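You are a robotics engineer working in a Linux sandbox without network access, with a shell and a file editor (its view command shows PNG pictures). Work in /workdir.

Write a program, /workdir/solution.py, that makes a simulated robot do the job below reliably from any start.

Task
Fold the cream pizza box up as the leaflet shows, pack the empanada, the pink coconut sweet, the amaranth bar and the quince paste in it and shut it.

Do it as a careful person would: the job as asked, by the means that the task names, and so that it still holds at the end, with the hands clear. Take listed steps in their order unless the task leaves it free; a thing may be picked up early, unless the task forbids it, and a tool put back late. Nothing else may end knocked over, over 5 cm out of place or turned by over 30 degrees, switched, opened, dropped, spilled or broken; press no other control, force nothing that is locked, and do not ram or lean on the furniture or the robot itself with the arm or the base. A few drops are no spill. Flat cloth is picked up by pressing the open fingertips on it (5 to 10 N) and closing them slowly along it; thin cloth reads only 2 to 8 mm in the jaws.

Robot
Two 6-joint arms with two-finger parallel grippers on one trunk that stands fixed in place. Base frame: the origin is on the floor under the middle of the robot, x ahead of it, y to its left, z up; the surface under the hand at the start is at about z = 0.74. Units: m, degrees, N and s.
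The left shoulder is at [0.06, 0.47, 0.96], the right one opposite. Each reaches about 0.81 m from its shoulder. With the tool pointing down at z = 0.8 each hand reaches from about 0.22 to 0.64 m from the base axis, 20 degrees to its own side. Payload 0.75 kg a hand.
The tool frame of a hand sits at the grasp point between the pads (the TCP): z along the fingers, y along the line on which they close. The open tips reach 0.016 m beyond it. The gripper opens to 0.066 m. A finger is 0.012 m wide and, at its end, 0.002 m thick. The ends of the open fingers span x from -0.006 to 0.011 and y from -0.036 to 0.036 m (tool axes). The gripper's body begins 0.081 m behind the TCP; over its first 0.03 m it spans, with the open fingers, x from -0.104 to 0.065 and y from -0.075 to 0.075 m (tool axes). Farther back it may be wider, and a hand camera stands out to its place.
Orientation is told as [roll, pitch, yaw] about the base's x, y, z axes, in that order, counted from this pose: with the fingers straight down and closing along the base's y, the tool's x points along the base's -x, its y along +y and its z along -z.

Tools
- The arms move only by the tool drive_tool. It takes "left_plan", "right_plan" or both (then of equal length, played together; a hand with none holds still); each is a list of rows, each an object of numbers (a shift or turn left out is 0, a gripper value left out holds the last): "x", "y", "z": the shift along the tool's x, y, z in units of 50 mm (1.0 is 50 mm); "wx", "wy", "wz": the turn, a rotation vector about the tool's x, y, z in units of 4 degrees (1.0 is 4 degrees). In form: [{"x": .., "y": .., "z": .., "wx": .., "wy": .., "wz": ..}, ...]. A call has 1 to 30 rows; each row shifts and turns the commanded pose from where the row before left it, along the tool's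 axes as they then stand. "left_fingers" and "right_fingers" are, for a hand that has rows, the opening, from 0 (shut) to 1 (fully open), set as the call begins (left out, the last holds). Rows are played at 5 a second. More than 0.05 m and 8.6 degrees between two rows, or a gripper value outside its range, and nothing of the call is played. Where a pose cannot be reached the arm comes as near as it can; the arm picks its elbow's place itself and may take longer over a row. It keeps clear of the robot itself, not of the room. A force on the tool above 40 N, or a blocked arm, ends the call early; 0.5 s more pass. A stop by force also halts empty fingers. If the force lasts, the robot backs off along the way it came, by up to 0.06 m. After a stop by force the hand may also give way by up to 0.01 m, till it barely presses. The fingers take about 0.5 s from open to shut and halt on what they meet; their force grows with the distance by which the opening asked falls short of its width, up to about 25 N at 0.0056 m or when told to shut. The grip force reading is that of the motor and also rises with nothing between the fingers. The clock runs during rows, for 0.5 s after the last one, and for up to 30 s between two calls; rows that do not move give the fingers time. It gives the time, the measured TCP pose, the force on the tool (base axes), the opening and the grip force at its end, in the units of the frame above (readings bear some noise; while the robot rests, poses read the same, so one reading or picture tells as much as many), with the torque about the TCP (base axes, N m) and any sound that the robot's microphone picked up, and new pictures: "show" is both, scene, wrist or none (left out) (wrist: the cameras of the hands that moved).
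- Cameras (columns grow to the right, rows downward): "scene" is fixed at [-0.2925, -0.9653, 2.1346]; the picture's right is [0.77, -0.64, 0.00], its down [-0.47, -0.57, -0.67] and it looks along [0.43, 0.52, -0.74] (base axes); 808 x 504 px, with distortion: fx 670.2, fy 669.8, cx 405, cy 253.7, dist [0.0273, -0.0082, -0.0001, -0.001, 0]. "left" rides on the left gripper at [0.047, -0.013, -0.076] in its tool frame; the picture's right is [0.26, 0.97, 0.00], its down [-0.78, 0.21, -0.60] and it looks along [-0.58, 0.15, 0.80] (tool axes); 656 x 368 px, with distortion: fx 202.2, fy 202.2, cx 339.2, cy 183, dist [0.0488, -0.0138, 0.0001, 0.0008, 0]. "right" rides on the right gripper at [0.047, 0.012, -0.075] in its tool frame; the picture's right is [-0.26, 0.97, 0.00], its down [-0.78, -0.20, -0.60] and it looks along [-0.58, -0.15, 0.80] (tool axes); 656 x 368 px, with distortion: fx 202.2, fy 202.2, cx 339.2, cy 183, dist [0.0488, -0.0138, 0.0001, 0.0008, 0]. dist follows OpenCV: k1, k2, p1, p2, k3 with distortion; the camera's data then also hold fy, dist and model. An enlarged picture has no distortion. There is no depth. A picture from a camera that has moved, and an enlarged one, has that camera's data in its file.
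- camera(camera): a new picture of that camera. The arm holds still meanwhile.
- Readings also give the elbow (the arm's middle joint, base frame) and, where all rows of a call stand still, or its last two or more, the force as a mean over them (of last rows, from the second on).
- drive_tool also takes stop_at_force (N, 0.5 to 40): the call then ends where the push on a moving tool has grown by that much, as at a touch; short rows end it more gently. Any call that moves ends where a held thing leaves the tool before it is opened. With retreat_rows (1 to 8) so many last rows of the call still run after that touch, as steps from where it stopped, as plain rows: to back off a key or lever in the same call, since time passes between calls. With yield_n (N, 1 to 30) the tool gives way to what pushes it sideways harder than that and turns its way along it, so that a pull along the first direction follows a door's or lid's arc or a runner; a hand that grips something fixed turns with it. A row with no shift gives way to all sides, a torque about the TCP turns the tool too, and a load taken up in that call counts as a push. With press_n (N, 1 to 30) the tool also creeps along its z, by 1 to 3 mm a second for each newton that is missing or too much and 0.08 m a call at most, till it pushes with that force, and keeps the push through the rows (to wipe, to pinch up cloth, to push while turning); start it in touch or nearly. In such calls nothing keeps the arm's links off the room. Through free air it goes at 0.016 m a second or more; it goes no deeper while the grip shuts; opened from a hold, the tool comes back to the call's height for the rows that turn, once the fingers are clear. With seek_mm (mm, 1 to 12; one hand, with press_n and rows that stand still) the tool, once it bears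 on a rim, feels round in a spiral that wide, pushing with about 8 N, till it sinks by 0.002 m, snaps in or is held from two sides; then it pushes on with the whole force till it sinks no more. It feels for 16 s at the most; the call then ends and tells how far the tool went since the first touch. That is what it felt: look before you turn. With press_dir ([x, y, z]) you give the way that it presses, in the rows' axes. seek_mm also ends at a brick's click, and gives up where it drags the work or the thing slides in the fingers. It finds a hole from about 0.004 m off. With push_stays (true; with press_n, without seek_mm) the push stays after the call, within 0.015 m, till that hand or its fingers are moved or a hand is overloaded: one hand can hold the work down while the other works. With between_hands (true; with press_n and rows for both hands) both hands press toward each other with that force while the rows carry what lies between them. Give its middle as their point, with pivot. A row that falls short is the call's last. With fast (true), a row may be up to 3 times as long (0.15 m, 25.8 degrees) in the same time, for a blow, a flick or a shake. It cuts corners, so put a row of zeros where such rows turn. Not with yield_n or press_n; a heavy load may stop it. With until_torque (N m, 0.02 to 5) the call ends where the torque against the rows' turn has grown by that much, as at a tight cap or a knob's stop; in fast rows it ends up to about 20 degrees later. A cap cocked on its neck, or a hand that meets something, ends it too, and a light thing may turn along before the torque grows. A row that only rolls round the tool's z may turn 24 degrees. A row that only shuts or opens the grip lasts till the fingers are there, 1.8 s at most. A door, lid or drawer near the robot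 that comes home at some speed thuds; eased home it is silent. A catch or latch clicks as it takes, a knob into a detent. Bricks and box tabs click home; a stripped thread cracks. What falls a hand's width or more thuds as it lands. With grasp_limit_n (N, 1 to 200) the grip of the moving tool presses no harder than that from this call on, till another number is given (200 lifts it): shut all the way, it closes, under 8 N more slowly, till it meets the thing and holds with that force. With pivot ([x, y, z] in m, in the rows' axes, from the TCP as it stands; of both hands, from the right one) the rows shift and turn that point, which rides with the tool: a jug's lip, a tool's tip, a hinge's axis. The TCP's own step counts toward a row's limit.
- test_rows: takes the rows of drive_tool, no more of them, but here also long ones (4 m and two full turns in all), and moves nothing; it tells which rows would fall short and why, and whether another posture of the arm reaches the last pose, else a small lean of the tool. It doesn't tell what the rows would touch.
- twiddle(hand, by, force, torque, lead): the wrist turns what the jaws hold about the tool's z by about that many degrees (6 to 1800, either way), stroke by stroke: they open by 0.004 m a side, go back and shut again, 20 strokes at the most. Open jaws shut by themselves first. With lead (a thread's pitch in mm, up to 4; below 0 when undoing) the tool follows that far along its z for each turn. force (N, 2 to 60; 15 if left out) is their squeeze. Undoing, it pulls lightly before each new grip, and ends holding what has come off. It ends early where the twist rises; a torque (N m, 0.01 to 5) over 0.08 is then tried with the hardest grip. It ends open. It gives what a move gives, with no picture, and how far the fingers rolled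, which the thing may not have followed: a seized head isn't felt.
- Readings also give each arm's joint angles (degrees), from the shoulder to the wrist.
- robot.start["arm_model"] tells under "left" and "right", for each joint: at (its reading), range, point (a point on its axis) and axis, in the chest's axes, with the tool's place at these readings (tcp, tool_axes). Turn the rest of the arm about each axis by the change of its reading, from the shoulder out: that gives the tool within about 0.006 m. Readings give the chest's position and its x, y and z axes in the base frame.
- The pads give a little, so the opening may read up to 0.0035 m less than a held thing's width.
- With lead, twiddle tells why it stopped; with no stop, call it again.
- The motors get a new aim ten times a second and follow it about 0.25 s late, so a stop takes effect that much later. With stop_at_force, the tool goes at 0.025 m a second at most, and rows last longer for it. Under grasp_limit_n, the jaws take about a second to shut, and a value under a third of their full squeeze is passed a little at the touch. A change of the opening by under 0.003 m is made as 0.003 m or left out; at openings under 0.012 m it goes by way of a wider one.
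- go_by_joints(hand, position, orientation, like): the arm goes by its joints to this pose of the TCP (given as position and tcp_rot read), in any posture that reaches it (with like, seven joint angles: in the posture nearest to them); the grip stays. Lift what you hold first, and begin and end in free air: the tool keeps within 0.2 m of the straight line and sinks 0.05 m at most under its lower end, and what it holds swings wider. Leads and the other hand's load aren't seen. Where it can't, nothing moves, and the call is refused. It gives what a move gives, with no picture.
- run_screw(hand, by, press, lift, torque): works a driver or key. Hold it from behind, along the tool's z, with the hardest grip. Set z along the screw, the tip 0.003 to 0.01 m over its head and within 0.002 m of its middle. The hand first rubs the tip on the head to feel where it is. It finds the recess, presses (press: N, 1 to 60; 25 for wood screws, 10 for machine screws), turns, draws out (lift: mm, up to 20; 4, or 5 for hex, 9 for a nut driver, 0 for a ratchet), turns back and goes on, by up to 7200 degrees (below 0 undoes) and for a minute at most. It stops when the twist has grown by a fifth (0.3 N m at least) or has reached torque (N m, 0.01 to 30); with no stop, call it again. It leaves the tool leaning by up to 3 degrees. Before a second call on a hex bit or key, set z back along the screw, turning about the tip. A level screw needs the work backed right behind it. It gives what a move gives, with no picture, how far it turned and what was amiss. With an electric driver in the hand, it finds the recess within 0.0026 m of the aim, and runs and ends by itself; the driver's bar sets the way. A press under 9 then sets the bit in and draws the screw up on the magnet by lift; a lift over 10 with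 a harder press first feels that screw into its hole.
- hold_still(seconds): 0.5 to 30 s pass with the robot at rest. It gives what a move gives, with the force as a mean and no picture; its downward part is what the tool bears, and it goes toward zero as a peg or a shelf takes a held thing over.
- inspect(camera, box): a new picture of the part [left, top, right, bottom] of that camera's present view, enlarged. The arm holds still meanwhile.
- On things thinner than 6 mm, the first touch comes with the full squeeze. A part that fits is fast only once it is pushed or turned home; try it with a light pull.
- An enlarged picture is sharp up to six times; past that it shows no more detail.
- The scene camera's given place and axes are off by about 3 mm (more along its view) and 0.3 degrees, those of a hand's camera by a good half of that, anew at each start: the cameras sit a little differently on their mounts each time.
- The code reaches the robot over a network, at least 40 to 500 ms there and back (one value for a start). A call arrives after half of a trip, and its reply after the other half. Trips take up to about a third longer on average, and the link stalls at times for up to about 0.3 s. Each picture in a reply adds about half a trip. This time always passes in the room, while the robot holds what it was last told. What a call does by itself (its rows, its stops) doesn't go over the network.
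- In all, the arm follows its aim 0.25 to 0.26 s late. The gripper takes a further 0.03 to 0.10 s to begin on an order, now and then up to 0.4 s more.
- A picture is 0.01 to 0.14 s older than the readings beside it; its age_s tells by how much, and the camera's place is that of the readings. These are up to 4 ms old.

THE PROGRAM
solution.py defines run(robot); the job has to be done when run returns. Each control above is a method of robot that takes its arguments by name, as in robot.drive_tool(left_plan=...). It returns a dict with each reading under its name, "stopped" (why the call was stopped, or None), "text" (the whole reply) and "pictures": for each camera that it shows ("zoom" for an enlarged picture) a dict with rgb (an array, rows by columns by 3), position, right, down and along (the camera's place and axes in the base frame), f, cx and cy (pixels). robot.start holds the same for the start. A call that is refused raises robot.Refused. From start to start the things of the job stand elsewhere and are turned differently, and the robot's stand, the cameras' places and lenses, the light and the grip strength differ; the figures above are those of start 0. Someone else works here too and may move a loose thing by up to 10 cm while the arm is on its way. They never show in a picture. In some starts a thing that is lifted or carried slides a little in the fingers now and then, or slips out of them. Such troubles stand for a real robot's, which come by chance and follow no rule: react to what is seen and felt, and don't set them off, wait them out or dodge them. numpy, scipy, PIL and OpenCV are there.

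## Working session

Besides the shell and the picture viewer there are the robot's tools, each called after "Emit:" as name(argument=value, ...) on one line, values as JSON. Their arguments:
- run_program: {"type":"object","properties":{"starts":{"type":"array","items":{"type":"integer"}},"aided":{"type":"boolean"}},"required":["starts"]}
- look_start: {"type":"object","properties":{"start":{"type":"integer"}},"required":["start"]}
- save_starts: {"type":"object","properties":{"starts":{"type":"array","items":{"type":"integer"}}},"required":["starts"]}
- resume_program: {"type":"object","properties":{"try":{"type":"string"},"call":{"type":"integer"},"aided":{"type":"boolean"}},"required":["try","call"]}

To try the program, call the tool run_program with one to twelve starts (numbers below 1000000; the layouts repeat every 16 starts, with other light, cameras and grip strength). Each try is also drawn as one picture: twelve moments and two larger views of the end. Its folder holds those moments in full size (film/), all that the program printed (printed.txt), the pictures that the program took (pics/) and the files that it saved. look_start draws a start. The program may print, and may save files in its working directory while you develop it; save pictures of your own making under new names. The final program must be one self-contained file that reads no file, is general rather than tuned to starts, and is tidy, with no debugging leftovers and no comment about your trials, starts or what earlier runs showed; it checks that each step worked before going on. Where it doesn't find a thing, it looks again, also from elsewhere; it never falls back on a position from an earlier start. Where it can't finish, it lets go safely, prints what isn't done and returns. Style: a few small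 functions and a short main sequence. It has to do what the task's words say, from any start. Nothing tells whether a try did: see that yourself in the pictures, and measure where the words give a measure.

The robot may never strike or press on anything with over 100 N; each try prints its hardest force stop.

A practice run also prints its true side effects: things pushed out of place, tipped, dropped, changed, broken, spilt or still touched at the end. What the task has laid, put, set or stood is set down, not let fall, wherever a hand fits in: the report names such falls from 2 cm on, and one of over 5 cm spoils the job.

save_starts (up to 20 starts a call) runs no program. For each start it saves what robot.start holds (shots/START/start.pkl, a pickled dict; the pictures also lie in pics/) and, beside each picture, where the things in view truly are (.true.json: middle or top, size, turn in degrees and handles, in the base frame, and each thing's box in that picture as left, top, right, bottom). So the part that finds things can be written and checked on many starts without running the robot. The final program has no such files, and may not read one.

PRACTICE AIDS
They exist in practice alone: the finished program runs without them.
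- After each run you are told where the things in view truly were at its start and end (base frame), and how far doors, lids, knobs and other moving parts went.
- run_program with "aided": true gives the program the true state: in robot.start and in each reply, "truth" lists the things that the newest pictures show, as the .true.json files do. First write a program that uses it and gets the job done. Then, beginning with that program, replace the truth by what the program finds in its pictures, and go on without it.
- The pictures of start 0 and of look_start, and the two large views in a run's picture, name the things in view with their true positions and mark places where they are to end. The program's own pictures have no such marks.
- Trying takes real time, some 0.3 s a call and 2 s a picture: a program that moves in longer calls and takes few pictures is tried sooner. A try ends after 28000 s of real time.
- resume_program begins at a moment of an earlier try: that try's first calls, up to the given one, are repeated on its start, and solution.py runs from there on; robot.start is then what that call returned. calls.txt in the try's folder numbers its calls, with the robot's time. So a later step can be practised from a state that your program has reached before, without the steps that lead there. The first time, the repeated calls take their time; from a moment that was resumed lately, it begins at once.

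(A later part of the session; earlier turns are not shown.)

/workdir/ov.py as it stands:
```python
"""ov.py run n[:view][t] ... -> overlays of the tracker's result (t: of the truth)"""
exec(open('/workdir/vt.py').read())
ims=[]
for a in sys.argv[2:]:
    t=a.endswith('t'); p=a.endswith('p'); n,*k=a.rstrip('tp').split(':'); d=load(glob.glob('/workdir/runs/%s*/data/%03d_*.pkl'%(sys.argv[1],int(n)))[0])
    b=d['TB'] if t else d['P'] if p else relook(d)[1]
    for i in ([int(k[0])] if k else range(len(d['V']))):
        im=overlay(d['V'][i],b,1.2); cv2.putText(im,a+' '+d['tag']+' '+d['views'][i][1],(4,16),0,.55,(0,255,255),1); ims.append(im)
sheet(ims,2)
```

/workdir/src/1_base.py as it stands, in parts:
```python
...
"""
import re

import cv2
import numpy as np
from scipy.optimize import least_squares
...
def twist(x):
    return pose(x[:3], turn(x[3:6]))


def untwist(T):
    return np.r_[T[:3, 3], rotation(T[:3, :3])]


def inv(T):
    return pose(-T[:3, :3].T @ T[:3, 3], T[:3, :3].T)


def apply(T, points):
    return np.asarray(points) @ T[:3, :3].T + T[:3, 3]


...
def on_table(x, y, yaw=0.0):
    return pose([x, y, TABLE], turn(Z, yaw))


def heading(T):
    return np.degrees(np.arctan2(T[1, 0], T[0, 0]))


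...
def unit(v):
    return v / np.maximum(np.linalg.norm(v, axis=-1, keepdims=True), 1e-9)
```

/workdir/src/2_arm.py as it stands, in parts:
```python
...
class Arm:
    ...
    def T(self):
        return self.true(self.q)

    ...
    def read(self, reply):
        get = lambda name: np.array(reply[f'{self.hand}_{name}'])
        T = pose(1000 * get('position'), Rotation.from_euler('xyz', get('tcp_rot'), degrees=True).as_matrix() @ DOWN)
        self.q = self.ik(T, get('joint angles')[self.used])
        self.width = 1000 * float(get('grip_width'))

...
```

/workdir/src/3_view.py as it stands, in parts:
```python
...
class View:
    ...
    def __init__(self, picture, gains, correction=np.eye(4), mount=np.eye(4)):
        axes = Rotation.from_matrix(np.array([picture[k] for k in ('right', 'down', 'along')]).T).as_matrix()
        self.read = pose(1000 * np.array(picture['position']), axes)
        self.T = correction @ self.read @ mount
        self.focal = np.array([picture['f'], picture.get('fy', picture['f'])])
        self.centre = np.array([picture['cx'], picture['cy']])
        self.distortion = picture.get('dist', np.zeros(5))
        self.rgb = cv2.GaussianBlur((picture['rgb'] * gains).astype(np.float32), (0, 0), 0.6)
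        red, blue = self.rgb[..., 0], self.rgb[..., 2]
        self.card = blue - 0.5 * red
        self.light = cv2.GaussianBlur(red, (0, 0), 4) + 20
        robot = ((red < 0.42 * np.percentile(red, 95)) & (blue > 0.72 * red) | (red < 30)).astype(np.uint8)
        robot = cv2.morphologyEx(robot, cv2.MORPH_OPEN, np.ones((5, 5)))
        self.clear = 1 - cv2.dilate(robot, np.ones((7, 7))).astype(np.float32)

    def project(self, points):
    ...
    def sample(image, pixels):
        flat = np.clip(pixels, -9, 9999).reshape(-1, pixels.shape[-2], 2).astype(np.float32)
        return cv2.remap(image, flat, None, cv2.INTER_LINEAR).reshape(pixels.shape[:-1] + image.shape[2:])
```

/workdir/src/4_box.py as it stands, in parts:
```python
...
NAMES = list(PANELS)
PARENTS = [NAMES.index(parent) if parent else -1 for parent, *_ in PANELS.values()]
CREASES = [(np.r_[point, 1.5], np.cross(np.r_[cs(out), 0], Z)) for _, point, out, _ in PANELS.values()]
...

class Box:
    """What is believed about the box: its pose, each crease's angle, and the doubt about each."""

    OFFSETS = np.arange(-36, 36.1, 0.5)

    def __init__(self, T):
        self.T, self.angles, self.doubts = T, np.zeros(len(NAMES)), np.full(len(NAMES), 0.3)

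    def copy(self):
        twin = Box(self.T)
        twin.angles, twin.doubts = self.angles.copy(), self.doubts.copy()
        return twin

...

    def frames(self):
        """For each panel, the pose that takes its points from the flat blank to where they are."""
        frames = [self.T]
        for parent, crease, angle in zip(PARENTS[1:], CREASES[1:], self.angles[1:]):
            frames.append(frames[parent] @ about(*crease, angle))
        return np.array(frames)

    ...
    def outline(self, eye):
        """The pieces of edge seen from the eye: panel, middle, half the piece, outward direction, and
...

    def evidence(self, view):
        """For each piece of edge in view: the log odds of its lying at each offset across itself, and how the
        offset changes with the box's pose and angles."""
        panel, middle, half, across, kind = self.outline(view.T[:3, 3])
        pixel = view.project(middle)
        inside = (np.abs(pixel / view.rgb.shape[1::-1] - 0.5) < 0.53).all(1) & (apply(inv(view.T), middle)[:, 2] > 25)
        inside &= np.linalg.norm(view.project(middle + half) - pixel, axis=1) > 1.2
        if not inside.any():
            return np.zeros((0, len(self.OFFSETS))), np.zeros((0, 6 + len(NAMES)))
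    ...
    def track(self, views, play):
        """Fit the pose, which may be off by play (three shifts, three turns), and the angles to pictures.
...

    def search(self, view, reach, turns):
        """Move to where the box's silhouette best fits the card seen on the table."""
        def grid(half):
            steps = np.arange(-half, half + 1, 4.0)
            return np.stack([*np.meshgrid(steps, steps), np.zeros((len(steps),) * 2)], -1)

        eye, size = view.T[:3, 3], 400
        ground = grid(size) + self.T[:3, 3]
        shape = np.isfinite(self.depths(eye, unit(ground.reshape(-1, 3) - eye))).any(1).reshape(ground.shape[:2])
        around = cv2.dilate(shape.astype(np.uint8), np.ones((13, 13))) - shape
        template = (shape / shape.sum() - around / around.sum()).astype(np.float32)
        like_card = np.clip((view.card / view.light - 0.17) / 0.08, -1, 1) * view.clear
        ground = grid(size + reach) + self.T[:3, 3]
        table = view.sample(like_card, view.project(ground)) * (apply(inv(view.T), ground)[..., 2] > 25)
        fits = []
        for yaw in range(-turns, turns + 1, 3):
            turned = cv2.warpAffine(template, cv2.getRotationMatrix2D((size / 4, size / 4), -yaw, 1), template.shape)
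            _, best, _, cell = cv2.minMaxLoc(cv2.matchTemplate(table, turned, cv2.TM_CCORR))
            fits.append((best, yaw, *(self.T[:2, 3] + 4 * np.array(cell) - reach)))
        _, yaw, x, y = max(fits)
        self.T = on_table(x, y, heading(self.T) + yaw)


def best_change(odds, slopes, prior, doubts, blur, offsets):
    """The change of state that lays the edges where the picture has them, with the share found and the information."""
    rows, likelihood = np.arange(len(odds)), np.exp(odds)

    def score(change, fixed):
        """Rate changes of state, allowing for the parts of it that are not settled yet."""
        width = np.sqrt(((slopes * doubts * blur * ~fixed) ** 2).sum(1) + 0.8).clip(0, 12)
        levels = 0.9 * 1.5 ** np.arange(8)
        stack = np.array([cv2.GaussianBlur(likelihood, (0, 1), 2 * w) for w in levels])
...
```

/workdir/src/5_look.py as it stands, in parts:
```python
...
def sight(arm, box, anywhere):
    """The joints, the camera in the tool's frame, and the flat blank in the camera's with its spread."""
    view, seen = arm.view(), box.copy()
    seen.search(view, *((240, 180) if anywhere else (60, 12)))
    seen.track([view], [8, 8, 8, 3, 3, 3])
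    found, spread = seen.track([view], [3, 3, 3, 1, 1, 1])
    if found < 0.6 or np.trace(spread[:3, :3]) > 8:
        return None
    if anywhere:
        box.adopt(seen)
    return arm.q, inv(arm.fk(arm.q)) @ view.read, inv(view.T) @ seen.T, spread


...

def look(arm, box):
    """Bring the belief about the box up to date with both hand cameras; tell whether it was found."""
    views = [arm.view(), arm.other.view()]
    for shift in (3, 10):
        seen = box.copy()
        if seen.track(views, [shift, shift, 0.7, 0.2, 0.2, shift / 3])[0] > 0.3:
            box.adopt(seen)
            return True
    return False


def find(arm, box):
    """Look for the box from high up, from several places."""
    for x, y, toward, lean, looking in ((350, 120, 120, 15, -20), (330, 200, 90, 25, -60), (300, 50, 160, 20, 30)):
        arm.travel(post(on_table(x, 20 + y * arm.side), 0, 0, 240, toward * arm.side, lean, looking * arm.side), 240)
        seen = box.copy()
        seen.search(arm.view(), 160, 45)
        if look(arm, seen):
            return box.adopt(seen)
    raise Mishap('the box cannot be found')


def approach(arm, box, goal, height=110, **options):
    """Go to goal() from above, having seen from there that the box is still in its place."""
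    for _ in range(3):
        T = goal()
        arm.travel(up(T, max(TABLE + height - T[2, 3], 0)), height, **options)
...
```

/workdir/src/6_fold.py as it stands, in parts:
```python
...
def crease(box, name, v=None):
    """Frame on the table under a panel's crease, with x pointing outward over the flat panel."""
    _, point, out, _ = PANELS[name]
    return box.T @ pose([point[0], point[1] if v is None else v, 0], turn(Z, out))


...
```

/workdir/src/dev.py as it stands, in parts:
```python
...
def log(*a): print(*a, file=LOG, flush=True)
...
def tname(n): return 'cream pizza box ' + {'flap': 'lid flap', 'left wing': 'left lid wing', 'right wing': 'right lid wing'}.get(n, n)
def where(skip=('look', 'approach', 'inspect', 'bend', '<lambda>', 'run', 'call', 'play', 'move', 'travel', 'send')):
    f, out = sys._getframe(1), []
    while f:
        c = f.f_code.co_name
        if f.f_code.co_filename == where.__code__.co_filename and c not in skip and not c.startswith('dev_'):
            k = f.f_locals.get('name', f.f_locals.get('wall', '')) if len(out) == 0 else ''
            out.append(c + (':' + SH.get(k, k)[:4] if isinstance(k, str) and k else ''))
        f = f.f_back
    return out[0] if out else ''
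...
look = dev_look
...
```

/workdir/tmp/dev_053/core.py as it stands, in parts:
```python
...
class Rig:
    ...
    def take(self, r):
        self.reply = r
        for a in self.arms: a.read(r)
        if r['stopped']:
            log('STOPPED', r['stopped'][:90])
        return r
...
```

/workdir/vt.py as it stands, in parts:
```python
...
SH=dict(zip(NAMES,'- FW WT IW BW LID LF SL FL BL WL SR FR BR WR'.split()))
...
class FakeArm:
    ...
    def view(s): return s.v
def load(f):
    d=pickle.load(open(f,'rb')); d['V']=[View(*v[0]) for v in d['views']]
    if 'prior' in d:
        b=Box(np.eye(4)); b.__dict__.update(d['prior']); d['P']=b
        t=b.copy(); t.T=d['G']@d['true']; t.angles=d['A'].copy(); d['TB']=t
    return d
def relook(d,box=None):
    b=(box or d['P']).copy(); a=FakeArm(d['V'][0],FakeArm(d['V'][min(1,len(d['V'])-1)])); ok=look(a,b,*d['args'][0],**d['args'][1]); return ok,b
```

View /workdir/tmp/a.png

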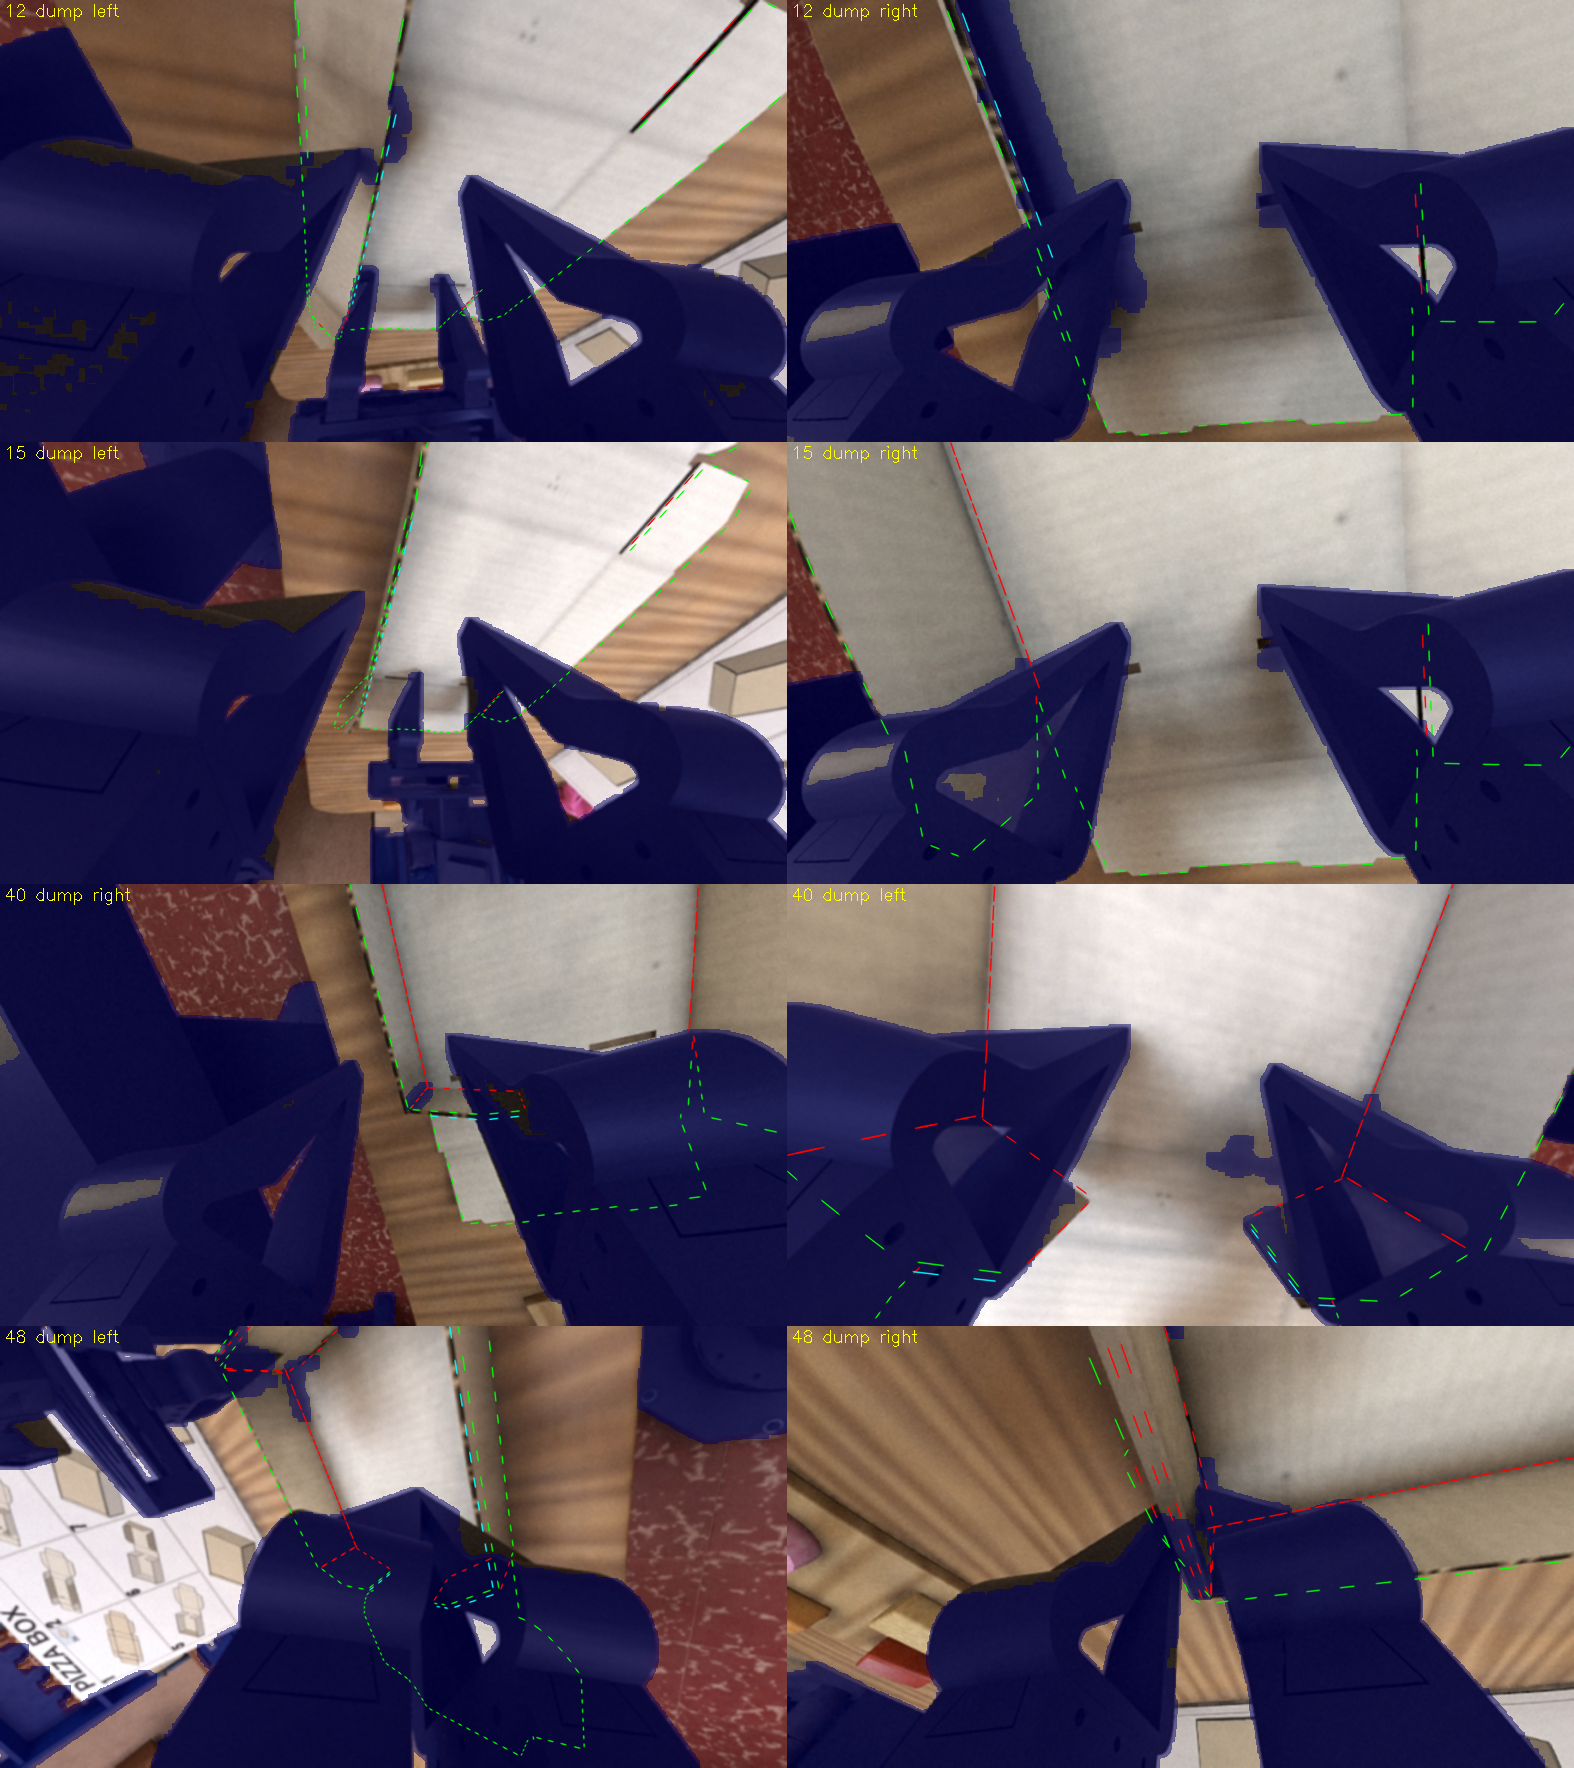

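```bash
cd /workdir && sed -i "s/'run', 'call', 'play', 'move', 'travel', 'send')/'run', 'call', 'play', 'move', 'travel', 'send', 'dump', 'note')/" src/dev.py && cat > tmp/t3.py <<'E'
exec(open('/workdir/vt.py').read())
rows=[]
for f in sorted(glob.glob('/workdir/runs/056*/data/*look.pkl')):
    d=load(f); o=f[-12:-9]
    for v,(_,h,q,w) in zip(d['V'],d['views']):
        b=d['TB'].copy(); b.doubts[:]=np.where(d['fresh'],0.3,2); fo,S=b.track([v],[2,2,2,.7,.7,.7])
        e=untwist(inv(d['TB'].T)@b.T); ce=untwist(inv(v.T)@(d['TB'].T@inv(b.T)@v.T))
        z=v.T[2,3]-740
        if np.trace(S[:3,:3])<1.2: rows.append((h,z,*e,*ce,fo,int(o)))
for h in ('left','right'):
    for lo,hi in ((0,125),(125,160),(160,230),(230,400)):
        A=np.array([r[2:] for r in rows if r[0]==h and lo<r[1]<=hi])
        if len(A): print(h,lo,hi,len(A),'box',A.mean(0)[:6],A.std(0)[:6],'cam',A.mean(0)[6:12],'f%.2f'%A[:,12].mean())
E
python3 tmp/t3.py; python3 ov.py 056 65 69 85 86
```

```text
left 0 125 3 box [ 0.1 -0.1 -0.3 -0.   0.1  0. ] [0.1 0.2 0.2 0.1 0.  0. ] cam [-0.3  0.1 -0.3 -0.   0.1  0.1] f0.85
left 160 230 18 box [-0.1 -0.7  0.7 -0.1  0.1  0.1] [0.4 0.4 0.6 0.2 0.1 0.2] cam [-0.2  0.7  0.6  0.1 -0.   0.1] f0.56
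right 0 125 1 box [-0.6  0.1 -0.7 -0.   0.2 -0.1] [0. 0. 0. 0. 0. 0.] cam [ 0.3  0.2 -0.7  0.   0.2 -0.1] f0.51
right 125 160 1 box [-0.6 -0.1 -0.2  0.2 -0.1 -0.1] [0. 0. 0. 0. 0. 0.] cam [ 0.7 -0.8 -0.7 -0.2 -0.  -0. ] f0.34
right 160 230 7 box [-0.5 -0.8  0.2  0.3  0.  -0.1] [0.5 0.6 0.2 0.1 0.2 0.3] cam [-0.2 -1.7 -0.4 -0.3  0.1 -0. ] f0.51
```

View /workdir/tmp/a.png

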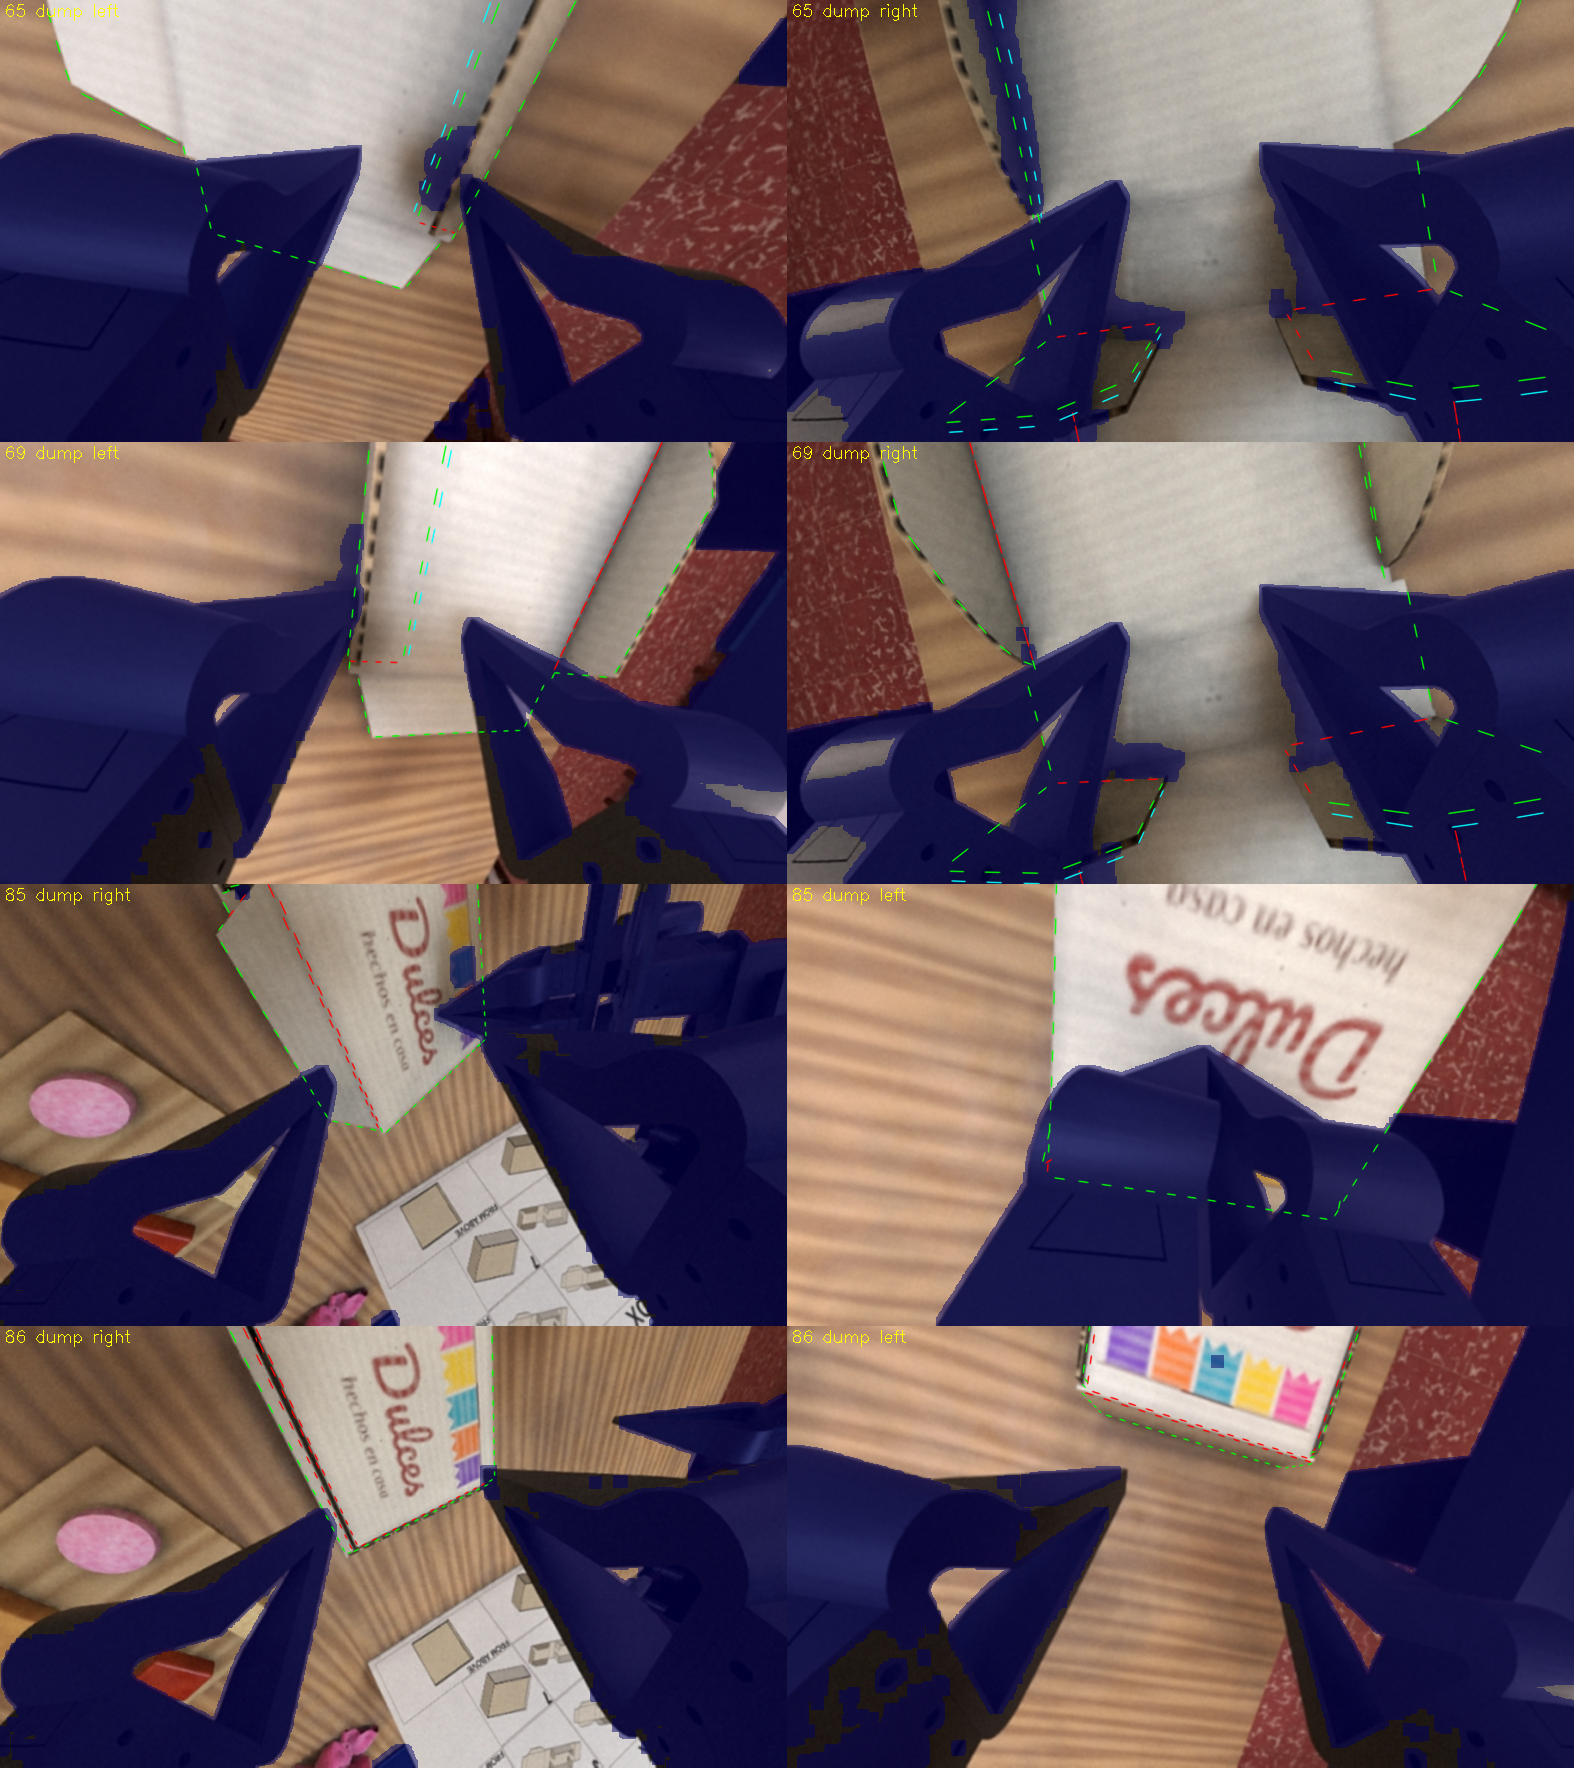

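```bash
cd /workdir && python3 - <<'E'
s=open('src/4_box.py').read()
a=s.index('class Box:'); b=s.index('    def frames(self)')
s=s[:a]+'''OFFSETS = np.arange(-40, 40.1, 0.5)
Fit = namedtuple('Fit', 'score found spread support')


class Box:
    """What is believed about the box: its pose, each crease's angle, the doubt about that angle,
    and its slack, by which it may change between two looks."""

    def __init__(self, T):
        self.T, self.angles = T, np.zeros(len(NAMES))
        self.doubts, self.slacks = np.full(len(NAMES), 0.3), np.zeros(len(NAMES))

    def __getitem__(self, name):
        return self.angles[NAMES.index(name)]

    def copy(self):
        return deepcopy(self)

    def adopt(self, other):
        self.T, self.angles, self.doubts = on_table(*other.T[:2, 3], heading(other.T)), other.angles, other.doubts

    def expect(self, name, angle=None, doubt=10, slack=2):
        i = NAMES.index(name)
        self.angles[i], self.doubts[i], self.slacks[i] = self.angles[i] if angle is None else angle, doubt, slack

'''+s[b:]
a=s.index('    def evidence(self, view)'); b=s.index('    def search(')
s=s[:a]+'''    def motions(self, panel, points):
        """How points on the panels move per mm or degree of the pose and of each crease."""
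        frames, motions = self.frames(), np.zeros((len(panel), 6 + len(NAMES), 3))
        motions[:, :3] = self.T[:3, :3].T
        motions[:, 3:6] = np.radians(np.cross(self.T[:3, :3].T, (points - self.T[:3, 3])[:, None]))
        while panel.any():
            for i in set(panel) - {0}:
                pivot, axis = apply(frames[i], CREASES[i][0]), frames[i][:3, :3] @ CREASES[i][1]
                motions[panel == i, 6 + i] = np.radians(np.cross(axis, points[panel == i] - pivot))
            panel = np.take(PARENTS, panel).clip(0)
        return motions

    def evidence(self, view):
        """For each piece of edge in view: the log odds of its lying at each offset across itself, how the
        offset changes with the pose and the angles, its panel and its kind."""
        pieces = self.outline(view.T[:3, 3])
        pixel = view.project(pieces[1])
        along = view.project(pieces[1] + pieces[2]) - pixel
        keep = (np.abs(pixel / view.rgb.shape[1::-1] - 0.5) < 0.53).all(1) & (np.linalg.norm(along, axis=1) > 1.2)
        keep &= apply(inv(view.T), pieces[1])[:, 2] > 25
        panel, middle, _, across, kind, pixel, along = (a[keep] for a in (*pieces, pixel, along))
        normal = unit(along[:, ::-1] * [1, -1])
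        normal *= np.sign(((view.project(middle + across) - pixel) * normal).sum(1))[:, None]
        spots = (pixel[:, None, None] + np.linspace(-0.8, 0.8, 5)[:, None, None] * along[:, None, None]
                 + OFFSETS[:, None] * normal[:, None, None])
        reach = 1.1 * normal[:, None, None]
        step = (view.sample(view.card, spots - reach) - view.sample(view.card, spots + reach)).mean(1)
        step /= view.sample(view.light, spots).mean(1) + 1
        step = np.where(kind[:, None] == 0, 0.6 * np.abs(step), kind[:, None] * step)
        odds = np.log(0.4 + (np.maximum(step, 0) / 0.045) ** 2) * np.where(kind == 0, 0.4, 1)[:, None]
        odds *= view.sample(view.clear, spots).min(1) > 0.99
        moved = view.project(middle[:, None] + 0.1 * self.motions(panel, middle)) - pixel[:, None]
        return odds, (moved * normal[:, None]).sum(2) / 0.1, panel, kind

    def track(self, views, play, blurs=(1, 0.4, 0.1)):
        """Fit the pose, which may be off by play (three shifts, three turns), and the angles to pictures."""
        doubts, change = np.r_[play, self.doubts], np.zeros(6 + len(NAMES))
        for blur in blurs:
            odds, slopes, panel, kind = (np.concatenate(a) for a in zip(*[self.evidence(view) for view in views]))
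            if len(odds) < 8:
                return Fit(-99, 0, np.diag(np.square(play)), np.zeros(len(NAMES)))
            step = scan(odds, slopes, -change, doubts, blur)
            step, weights, information = polish(odds, slopes, -change, doubts, blur, step)
            self.T, self.angles, change = self.T @ twist(step), self.angles + step[6:], change + step
        spread, at = np.linalg.inv(information), odds[np.arange(len(odds)), cell(slopes @ step)]
        self.doubts = np.sqrt(np.diag(spread))[6:]
        counted = (at != 0) & (kind != 0)
        hits, pieces = (np.bincount(panel[counted], w[counted], len(NAMES)) for w in (weights > 0.25, np.ones(len(at))))
        score = rate(odds, slopes, step[None], np.ones(len(odds)))[0] - surprise(change, doubts)
        return Fit(score, hits.sum() / (pieces.sum() + 4), spread[:6, :6], hits / (pieces + 2))

'''+s[b:]
a=s.index('def best_change')
s=s[:a]+'''def cell(offsets):
    return np.clip(np.round((offsets - OFFSETS[0]) * 2), 0, len(OFFSETS) - 1).astype(int)


def surprise(change, doubts):
    return 3 * np.log1p((change / doubts) ** 2 / 5).sum(-1)


def rate(odds, slopes, trials, widths):
    """How well trial changes of state lay the edges where the picture has them, each edge blurred by a width."""
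    rows, levels = np.arange(len(odds)), 0.9 * 1.5 ** np.arange(7)
    blurred = np.array([cv2.GaussianBlur(np.exp(odds), (0, 1), 2 * level) for level in levels])
    table = np.log(blurred[np.abs(np.log(widths[:, None] / levels)).argmin(1), rows]).clip(None, 2.2)
    table[:, [0, -1]] = 0
    return 0.5 * table[rows, cell(trials @ slopes.T)].sum(1)


def scan(odds, slopes, prior, doubts, blur):
    """Try out places on the table, then each crease's angle in turn, allowing for what is not settled yet."""
    change, loose = np.zeros(len(doubts)), doubts * blur
    creases = [[i] for i in range(6, len(doubts)) if np.abs(slopes[:, i] * doubts[i]).max() > 1]
    for group in [[0, 1, 5]] + creases:
        grid = np.stack(np.meshgrid(*[np.linspace(-3, 3, 91 if len(group) == 1 else 21)] * len(group)), -1)
        trials = np.tile(change, (grid.size // len(group), 1))
        trials[:, group] += grid.reshape(-1, len(group)) * doubts[group] * max(blur, 0.4)
        loose[group] *= 0.12
        widths = np.sqrt(((slopes * loose) ** 2).sum(1) + 0.8)
        change = trials[(rate(odds, slopes, trials, widths) - surprise(trials - prior, doubts)).argmax()]
    return change


def polish(odds, slopes, prior, doubts, blur, change):
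    """Settle all of the state together on the nearest edges. Also gives each edge's weight and the information."""
    tilt = np.linalg.norm((slopes * doubts * blur)[:, 2:5], axis=1)
    for share in (1, 0.7, 0.5, 0.3, 0.2, 0.1, 0, 0):
        width, miss = (1 + share * (1.5 + tilt))[:, None], OFFSETS - (slopes @ change)[:, None]
        belief = (np.exp(odds) - 1.2).clip(0, 400) * np.exp(-0.5 * (miss / width) ** 2) / (5 * width)
        belief /= belief.sum(1, keepdims=True) + 1.5
        information = slopes.T @ (slopes * belief.sum(1)[:, None]) / 2 + np.diag(doubts ** -2.0)
        pull = slopes.T @ (belief * miss).sum(1) / 2 + (prior - change) / doubts ** 2
        change = change + np.linalg.solve(information, pull)
    return change, belief.sum(1), information


'''
open('src/4_box.py','w').write(s)
s=open('src/1_base.py').read().replace('import re\n','import re\nfrom collections import namedtuple\nfrom copy import deepcopy\n'); open('src/1_base.py','w').write(s)
s=open('src/3_view.py').read()
s=s.replace("""        robot = ((red < 0.42 * np.percentile(red, 95)) & (blue > 0.72 * red) | (red < 30)).astype(np.uint8)
""","""        robot = (red < np.where(blue > 0.72 * red, 0.42, 0.3) * np.percentile(red, 95)).astype(np.uint8)
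""").replace("""        flat = np.clip(pixels, -9, 9999).reshape(-1, pixels.shape[-2], 2).astype(np.float32)
        return cv2.remap(image, flat, None, cv2.INTER_LINEAR).reshape(pixels.shape[:-1] + image.shape[2:])
""","""        flat = np.clip(pixels, -9, 9999).reshape(-1, pixels.shape[-2], 2).astype(np.float32)
        values = cv2.remap(image, flat, None, cv2.INTER_LINEAR) if len(flat) else np.zeros(0)
        return values.reshape(pixels.shape[:-1] + image.shape[2:])
""")
open('src/3_view.py','w').write(s)
s=open('src/5_look.py').read()
s=s.replace("""    found, spread = seen.track([view], [3, 3, 3, 1, 1, 1])
    if found < 0.6 or np.trace(spread[:3, :3]) > 8:""","""    fit = seen.track([view], [3, 3, 3, 1, 1, 1])
    if fit.found < 0.6 or np.trace(fit.spread[:3, :3]) > 8:""").replace("inv(view.T) @ seen.T, spread","inv(view.T) @ seen.T, fit.spread")
a=s.index('def look('); b=s.index('def find(')
s=s[:a]+'''def look(arm, box):
    """Bring the belief about the box up to date with both hand cameras; tell whether it was found."""
    def fitted(start, shift, blurs=(1, 0.4, 0.1), cost=0):
        seen = start.copy()
        fit = seen.track(views, [shift, shift, 0.8, 0.2, 0.2, shift / 3], blurs)
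        return fit.score - cost, fit, seen

    views, prior = [arm.view(), arm.other.view()], box.copy()
    prior.doubts = np.hypot(box.doubts, box.slacks)
    best = lambda results: max(results, key=lambda result: result[0])
    score, fit, seen = best([fitted(prior, 2.5), fitted(prior, 8, cost=2)])
    for i in np.flatnonzero((box.doubts >= 6) & (box.slacks > 0) & (fit.support < 0.35)):
        results, start = [(score, fit, seen)], seen.copy()
        start.doubts = prior.doubts.copy()
        for start.angles[i] in range(0, 170, 18):
            start.doubts[i] = 7
            results.append(fitted(start, 2, (1, 0.2), cost=4))
        score, fit, seen = best(results)
    LAST[:] = [fit]
    if fit.found > 0.35:
        box.adopt(seen)
    return fit.found > 0.35


LAST = []
'''+s[b:]
open('src/5_look.py','w').write(s)
E
cat > ev.py <<'E'
"""ev.py mode runs... : re-run look on recorded pictures. mode 0: recorded priors; 1: perturbed"""
import os; os.environ['OMP_NUM_THREADS']=os.environ['OPENBLAS_NUM_THREADS']='1'
exec(open('/workdir/vt.py').read()); cv2.setNumThreads(1)
from multiprocessing import Pool
mode=int(sys.argv[1]); files=sum([sorted(glob.glob('/workdir/runs/%s*/data/*look.pkl'%r)) for r in sys.argv[2:]],[])
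def one(f):
    d=load(f); P,T=d['P'],d['TB']; rng=np.random.default_rng(hash(f[-12:-9].encode()[-1])+int(f[-12:-9])*10+mode)
    if 'slacks' not in d['prior']:
        P.slacks=np.where(np.abs(d['A'])>3,2.,0)
        for i,n in enumerate(NAMES):
            if 'ear' in n and d['A'][PARENTS[i]]>50 and d['A'][i]<30: P.doubts[i]=max(P.doubts[i],5); P.slacks[i]=2
    w=(P.doubts>=6)&(P.slacks>0)
    if mode:
        P.T=T.T@twist(rng.normal(size=6)*[4,4,0,0,0,1.5]*(2.2 if rng.random()<.25 else 1)); P.angles=P.angles+w*rng.normal(size=15)*(30 if rng.random()<.25 else 6)
    t=time.time(); ok,b=relook(d,P); t=time.time()-t
    return f[14:17]+':'+f[-12:-9],d['tag'],ok,untwist(inv(T.T)@b.T)[[0,1,5]],(b.angles-d['A'])*d['fresh'],w,b.doubts,LAST[0],t
with Pool(2) as p: R=p.map(one,files,1)
for n,tag,ok,e,da,w,db,fit,t in R:
    if not ok or np.abs(e/[2.5,2.5,1.5]).max()>1 or np.abs(da*w).max()>5 or np.abs(da).max()>12:
        print(n,tag,'' if ok else 'LOST','f%.2f s%d'%(fit.found,fit.score),e,*['%s%+d%s(%.0f,%.1f)'%(SH[k],da[i],'*'*int(w[i]),db[i],fit.support[i]) for i,k in enumerate(NAMES) if abs(da[i])>(5 if w[i] else 9)])
E=np.array([r[3] for r in R if r[2]]); W=np.concatenate([r[4][r[5]] for r in R if r[2]]); F=np.array([r[7].found for r in R])
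print(len(R),'pose rms',np.sqrt((E**2).mean(0)),'worked rms %.1f med %.1f'%(np.sqrt((W**2).mean()),np.median(np.abs(W))),'found pct',np.percentile(F,[2,10,50]).round(2).tolist(),'time %.1f'%np.mean([r[8] for r in R]))
E
python3 ev.py 0 056; python3 ev.py 1 056
```

```text
056:015 dump  f0.83 s88 [ 3.   1.6 -0.4]
056:022 dump  f0.88 s55 [ 3.1  2.5 -0.7]
056:065 dump  f0.74 s21 [4.2 0.  1. ]
056:066 dump  f0.88 s41 [-0.7  0.4  0. ] WL+5*(2,0.9)
056:070 dump  f0.78 s42 [2.  0.1 0.6] WR-42*(1,0.4)
84 pose rms [1.  0.9 0.3] worked rms 7.2 med 0.7 found pct [0.56, 0.59, 0.85] time 0.6
056:022 dump  f0.87 s55 [ 3.1  2.3 -0.8]
056:046 dump  f0.69 s25 [-0.6  9.4 -0.3] IW-16*(3,0.8)
056:048 dump  f0.59 s12 [ 0.7 12.9  0.8] WT+83*(5,0.0) IW-41*(6,0.7) FL-11(2,0.0) FR-12(2,0.0)
056:060 dump  f0.60 s36 [-2.5  0.1 -0.6] LF-5*(3,0.9)
056:062 dump  f0.60 s85 [-0.7 -0.9 -0.2] WL-11*(4,0.9)
056:066 dump  f0.93 s42 [-1.9  0.1 -0.1] WL+8*(2,0.9)
056:070 dump  f0.76 s42 [2.2 0.1 0.7] WR-42*(1,0.4)
056:071 dump  f0.86 s47 [ 0.7 -0.6  0.1] WR-16*(1,0.5)
056:074 dump  f0.71 s25 [-1.6 -2.5 -0.3]
84 pose rms [0.9 2.  0.2] worked rms 17.5 med 0.8 found pct [0.57, 0.6, 0.85] time 0.7
```

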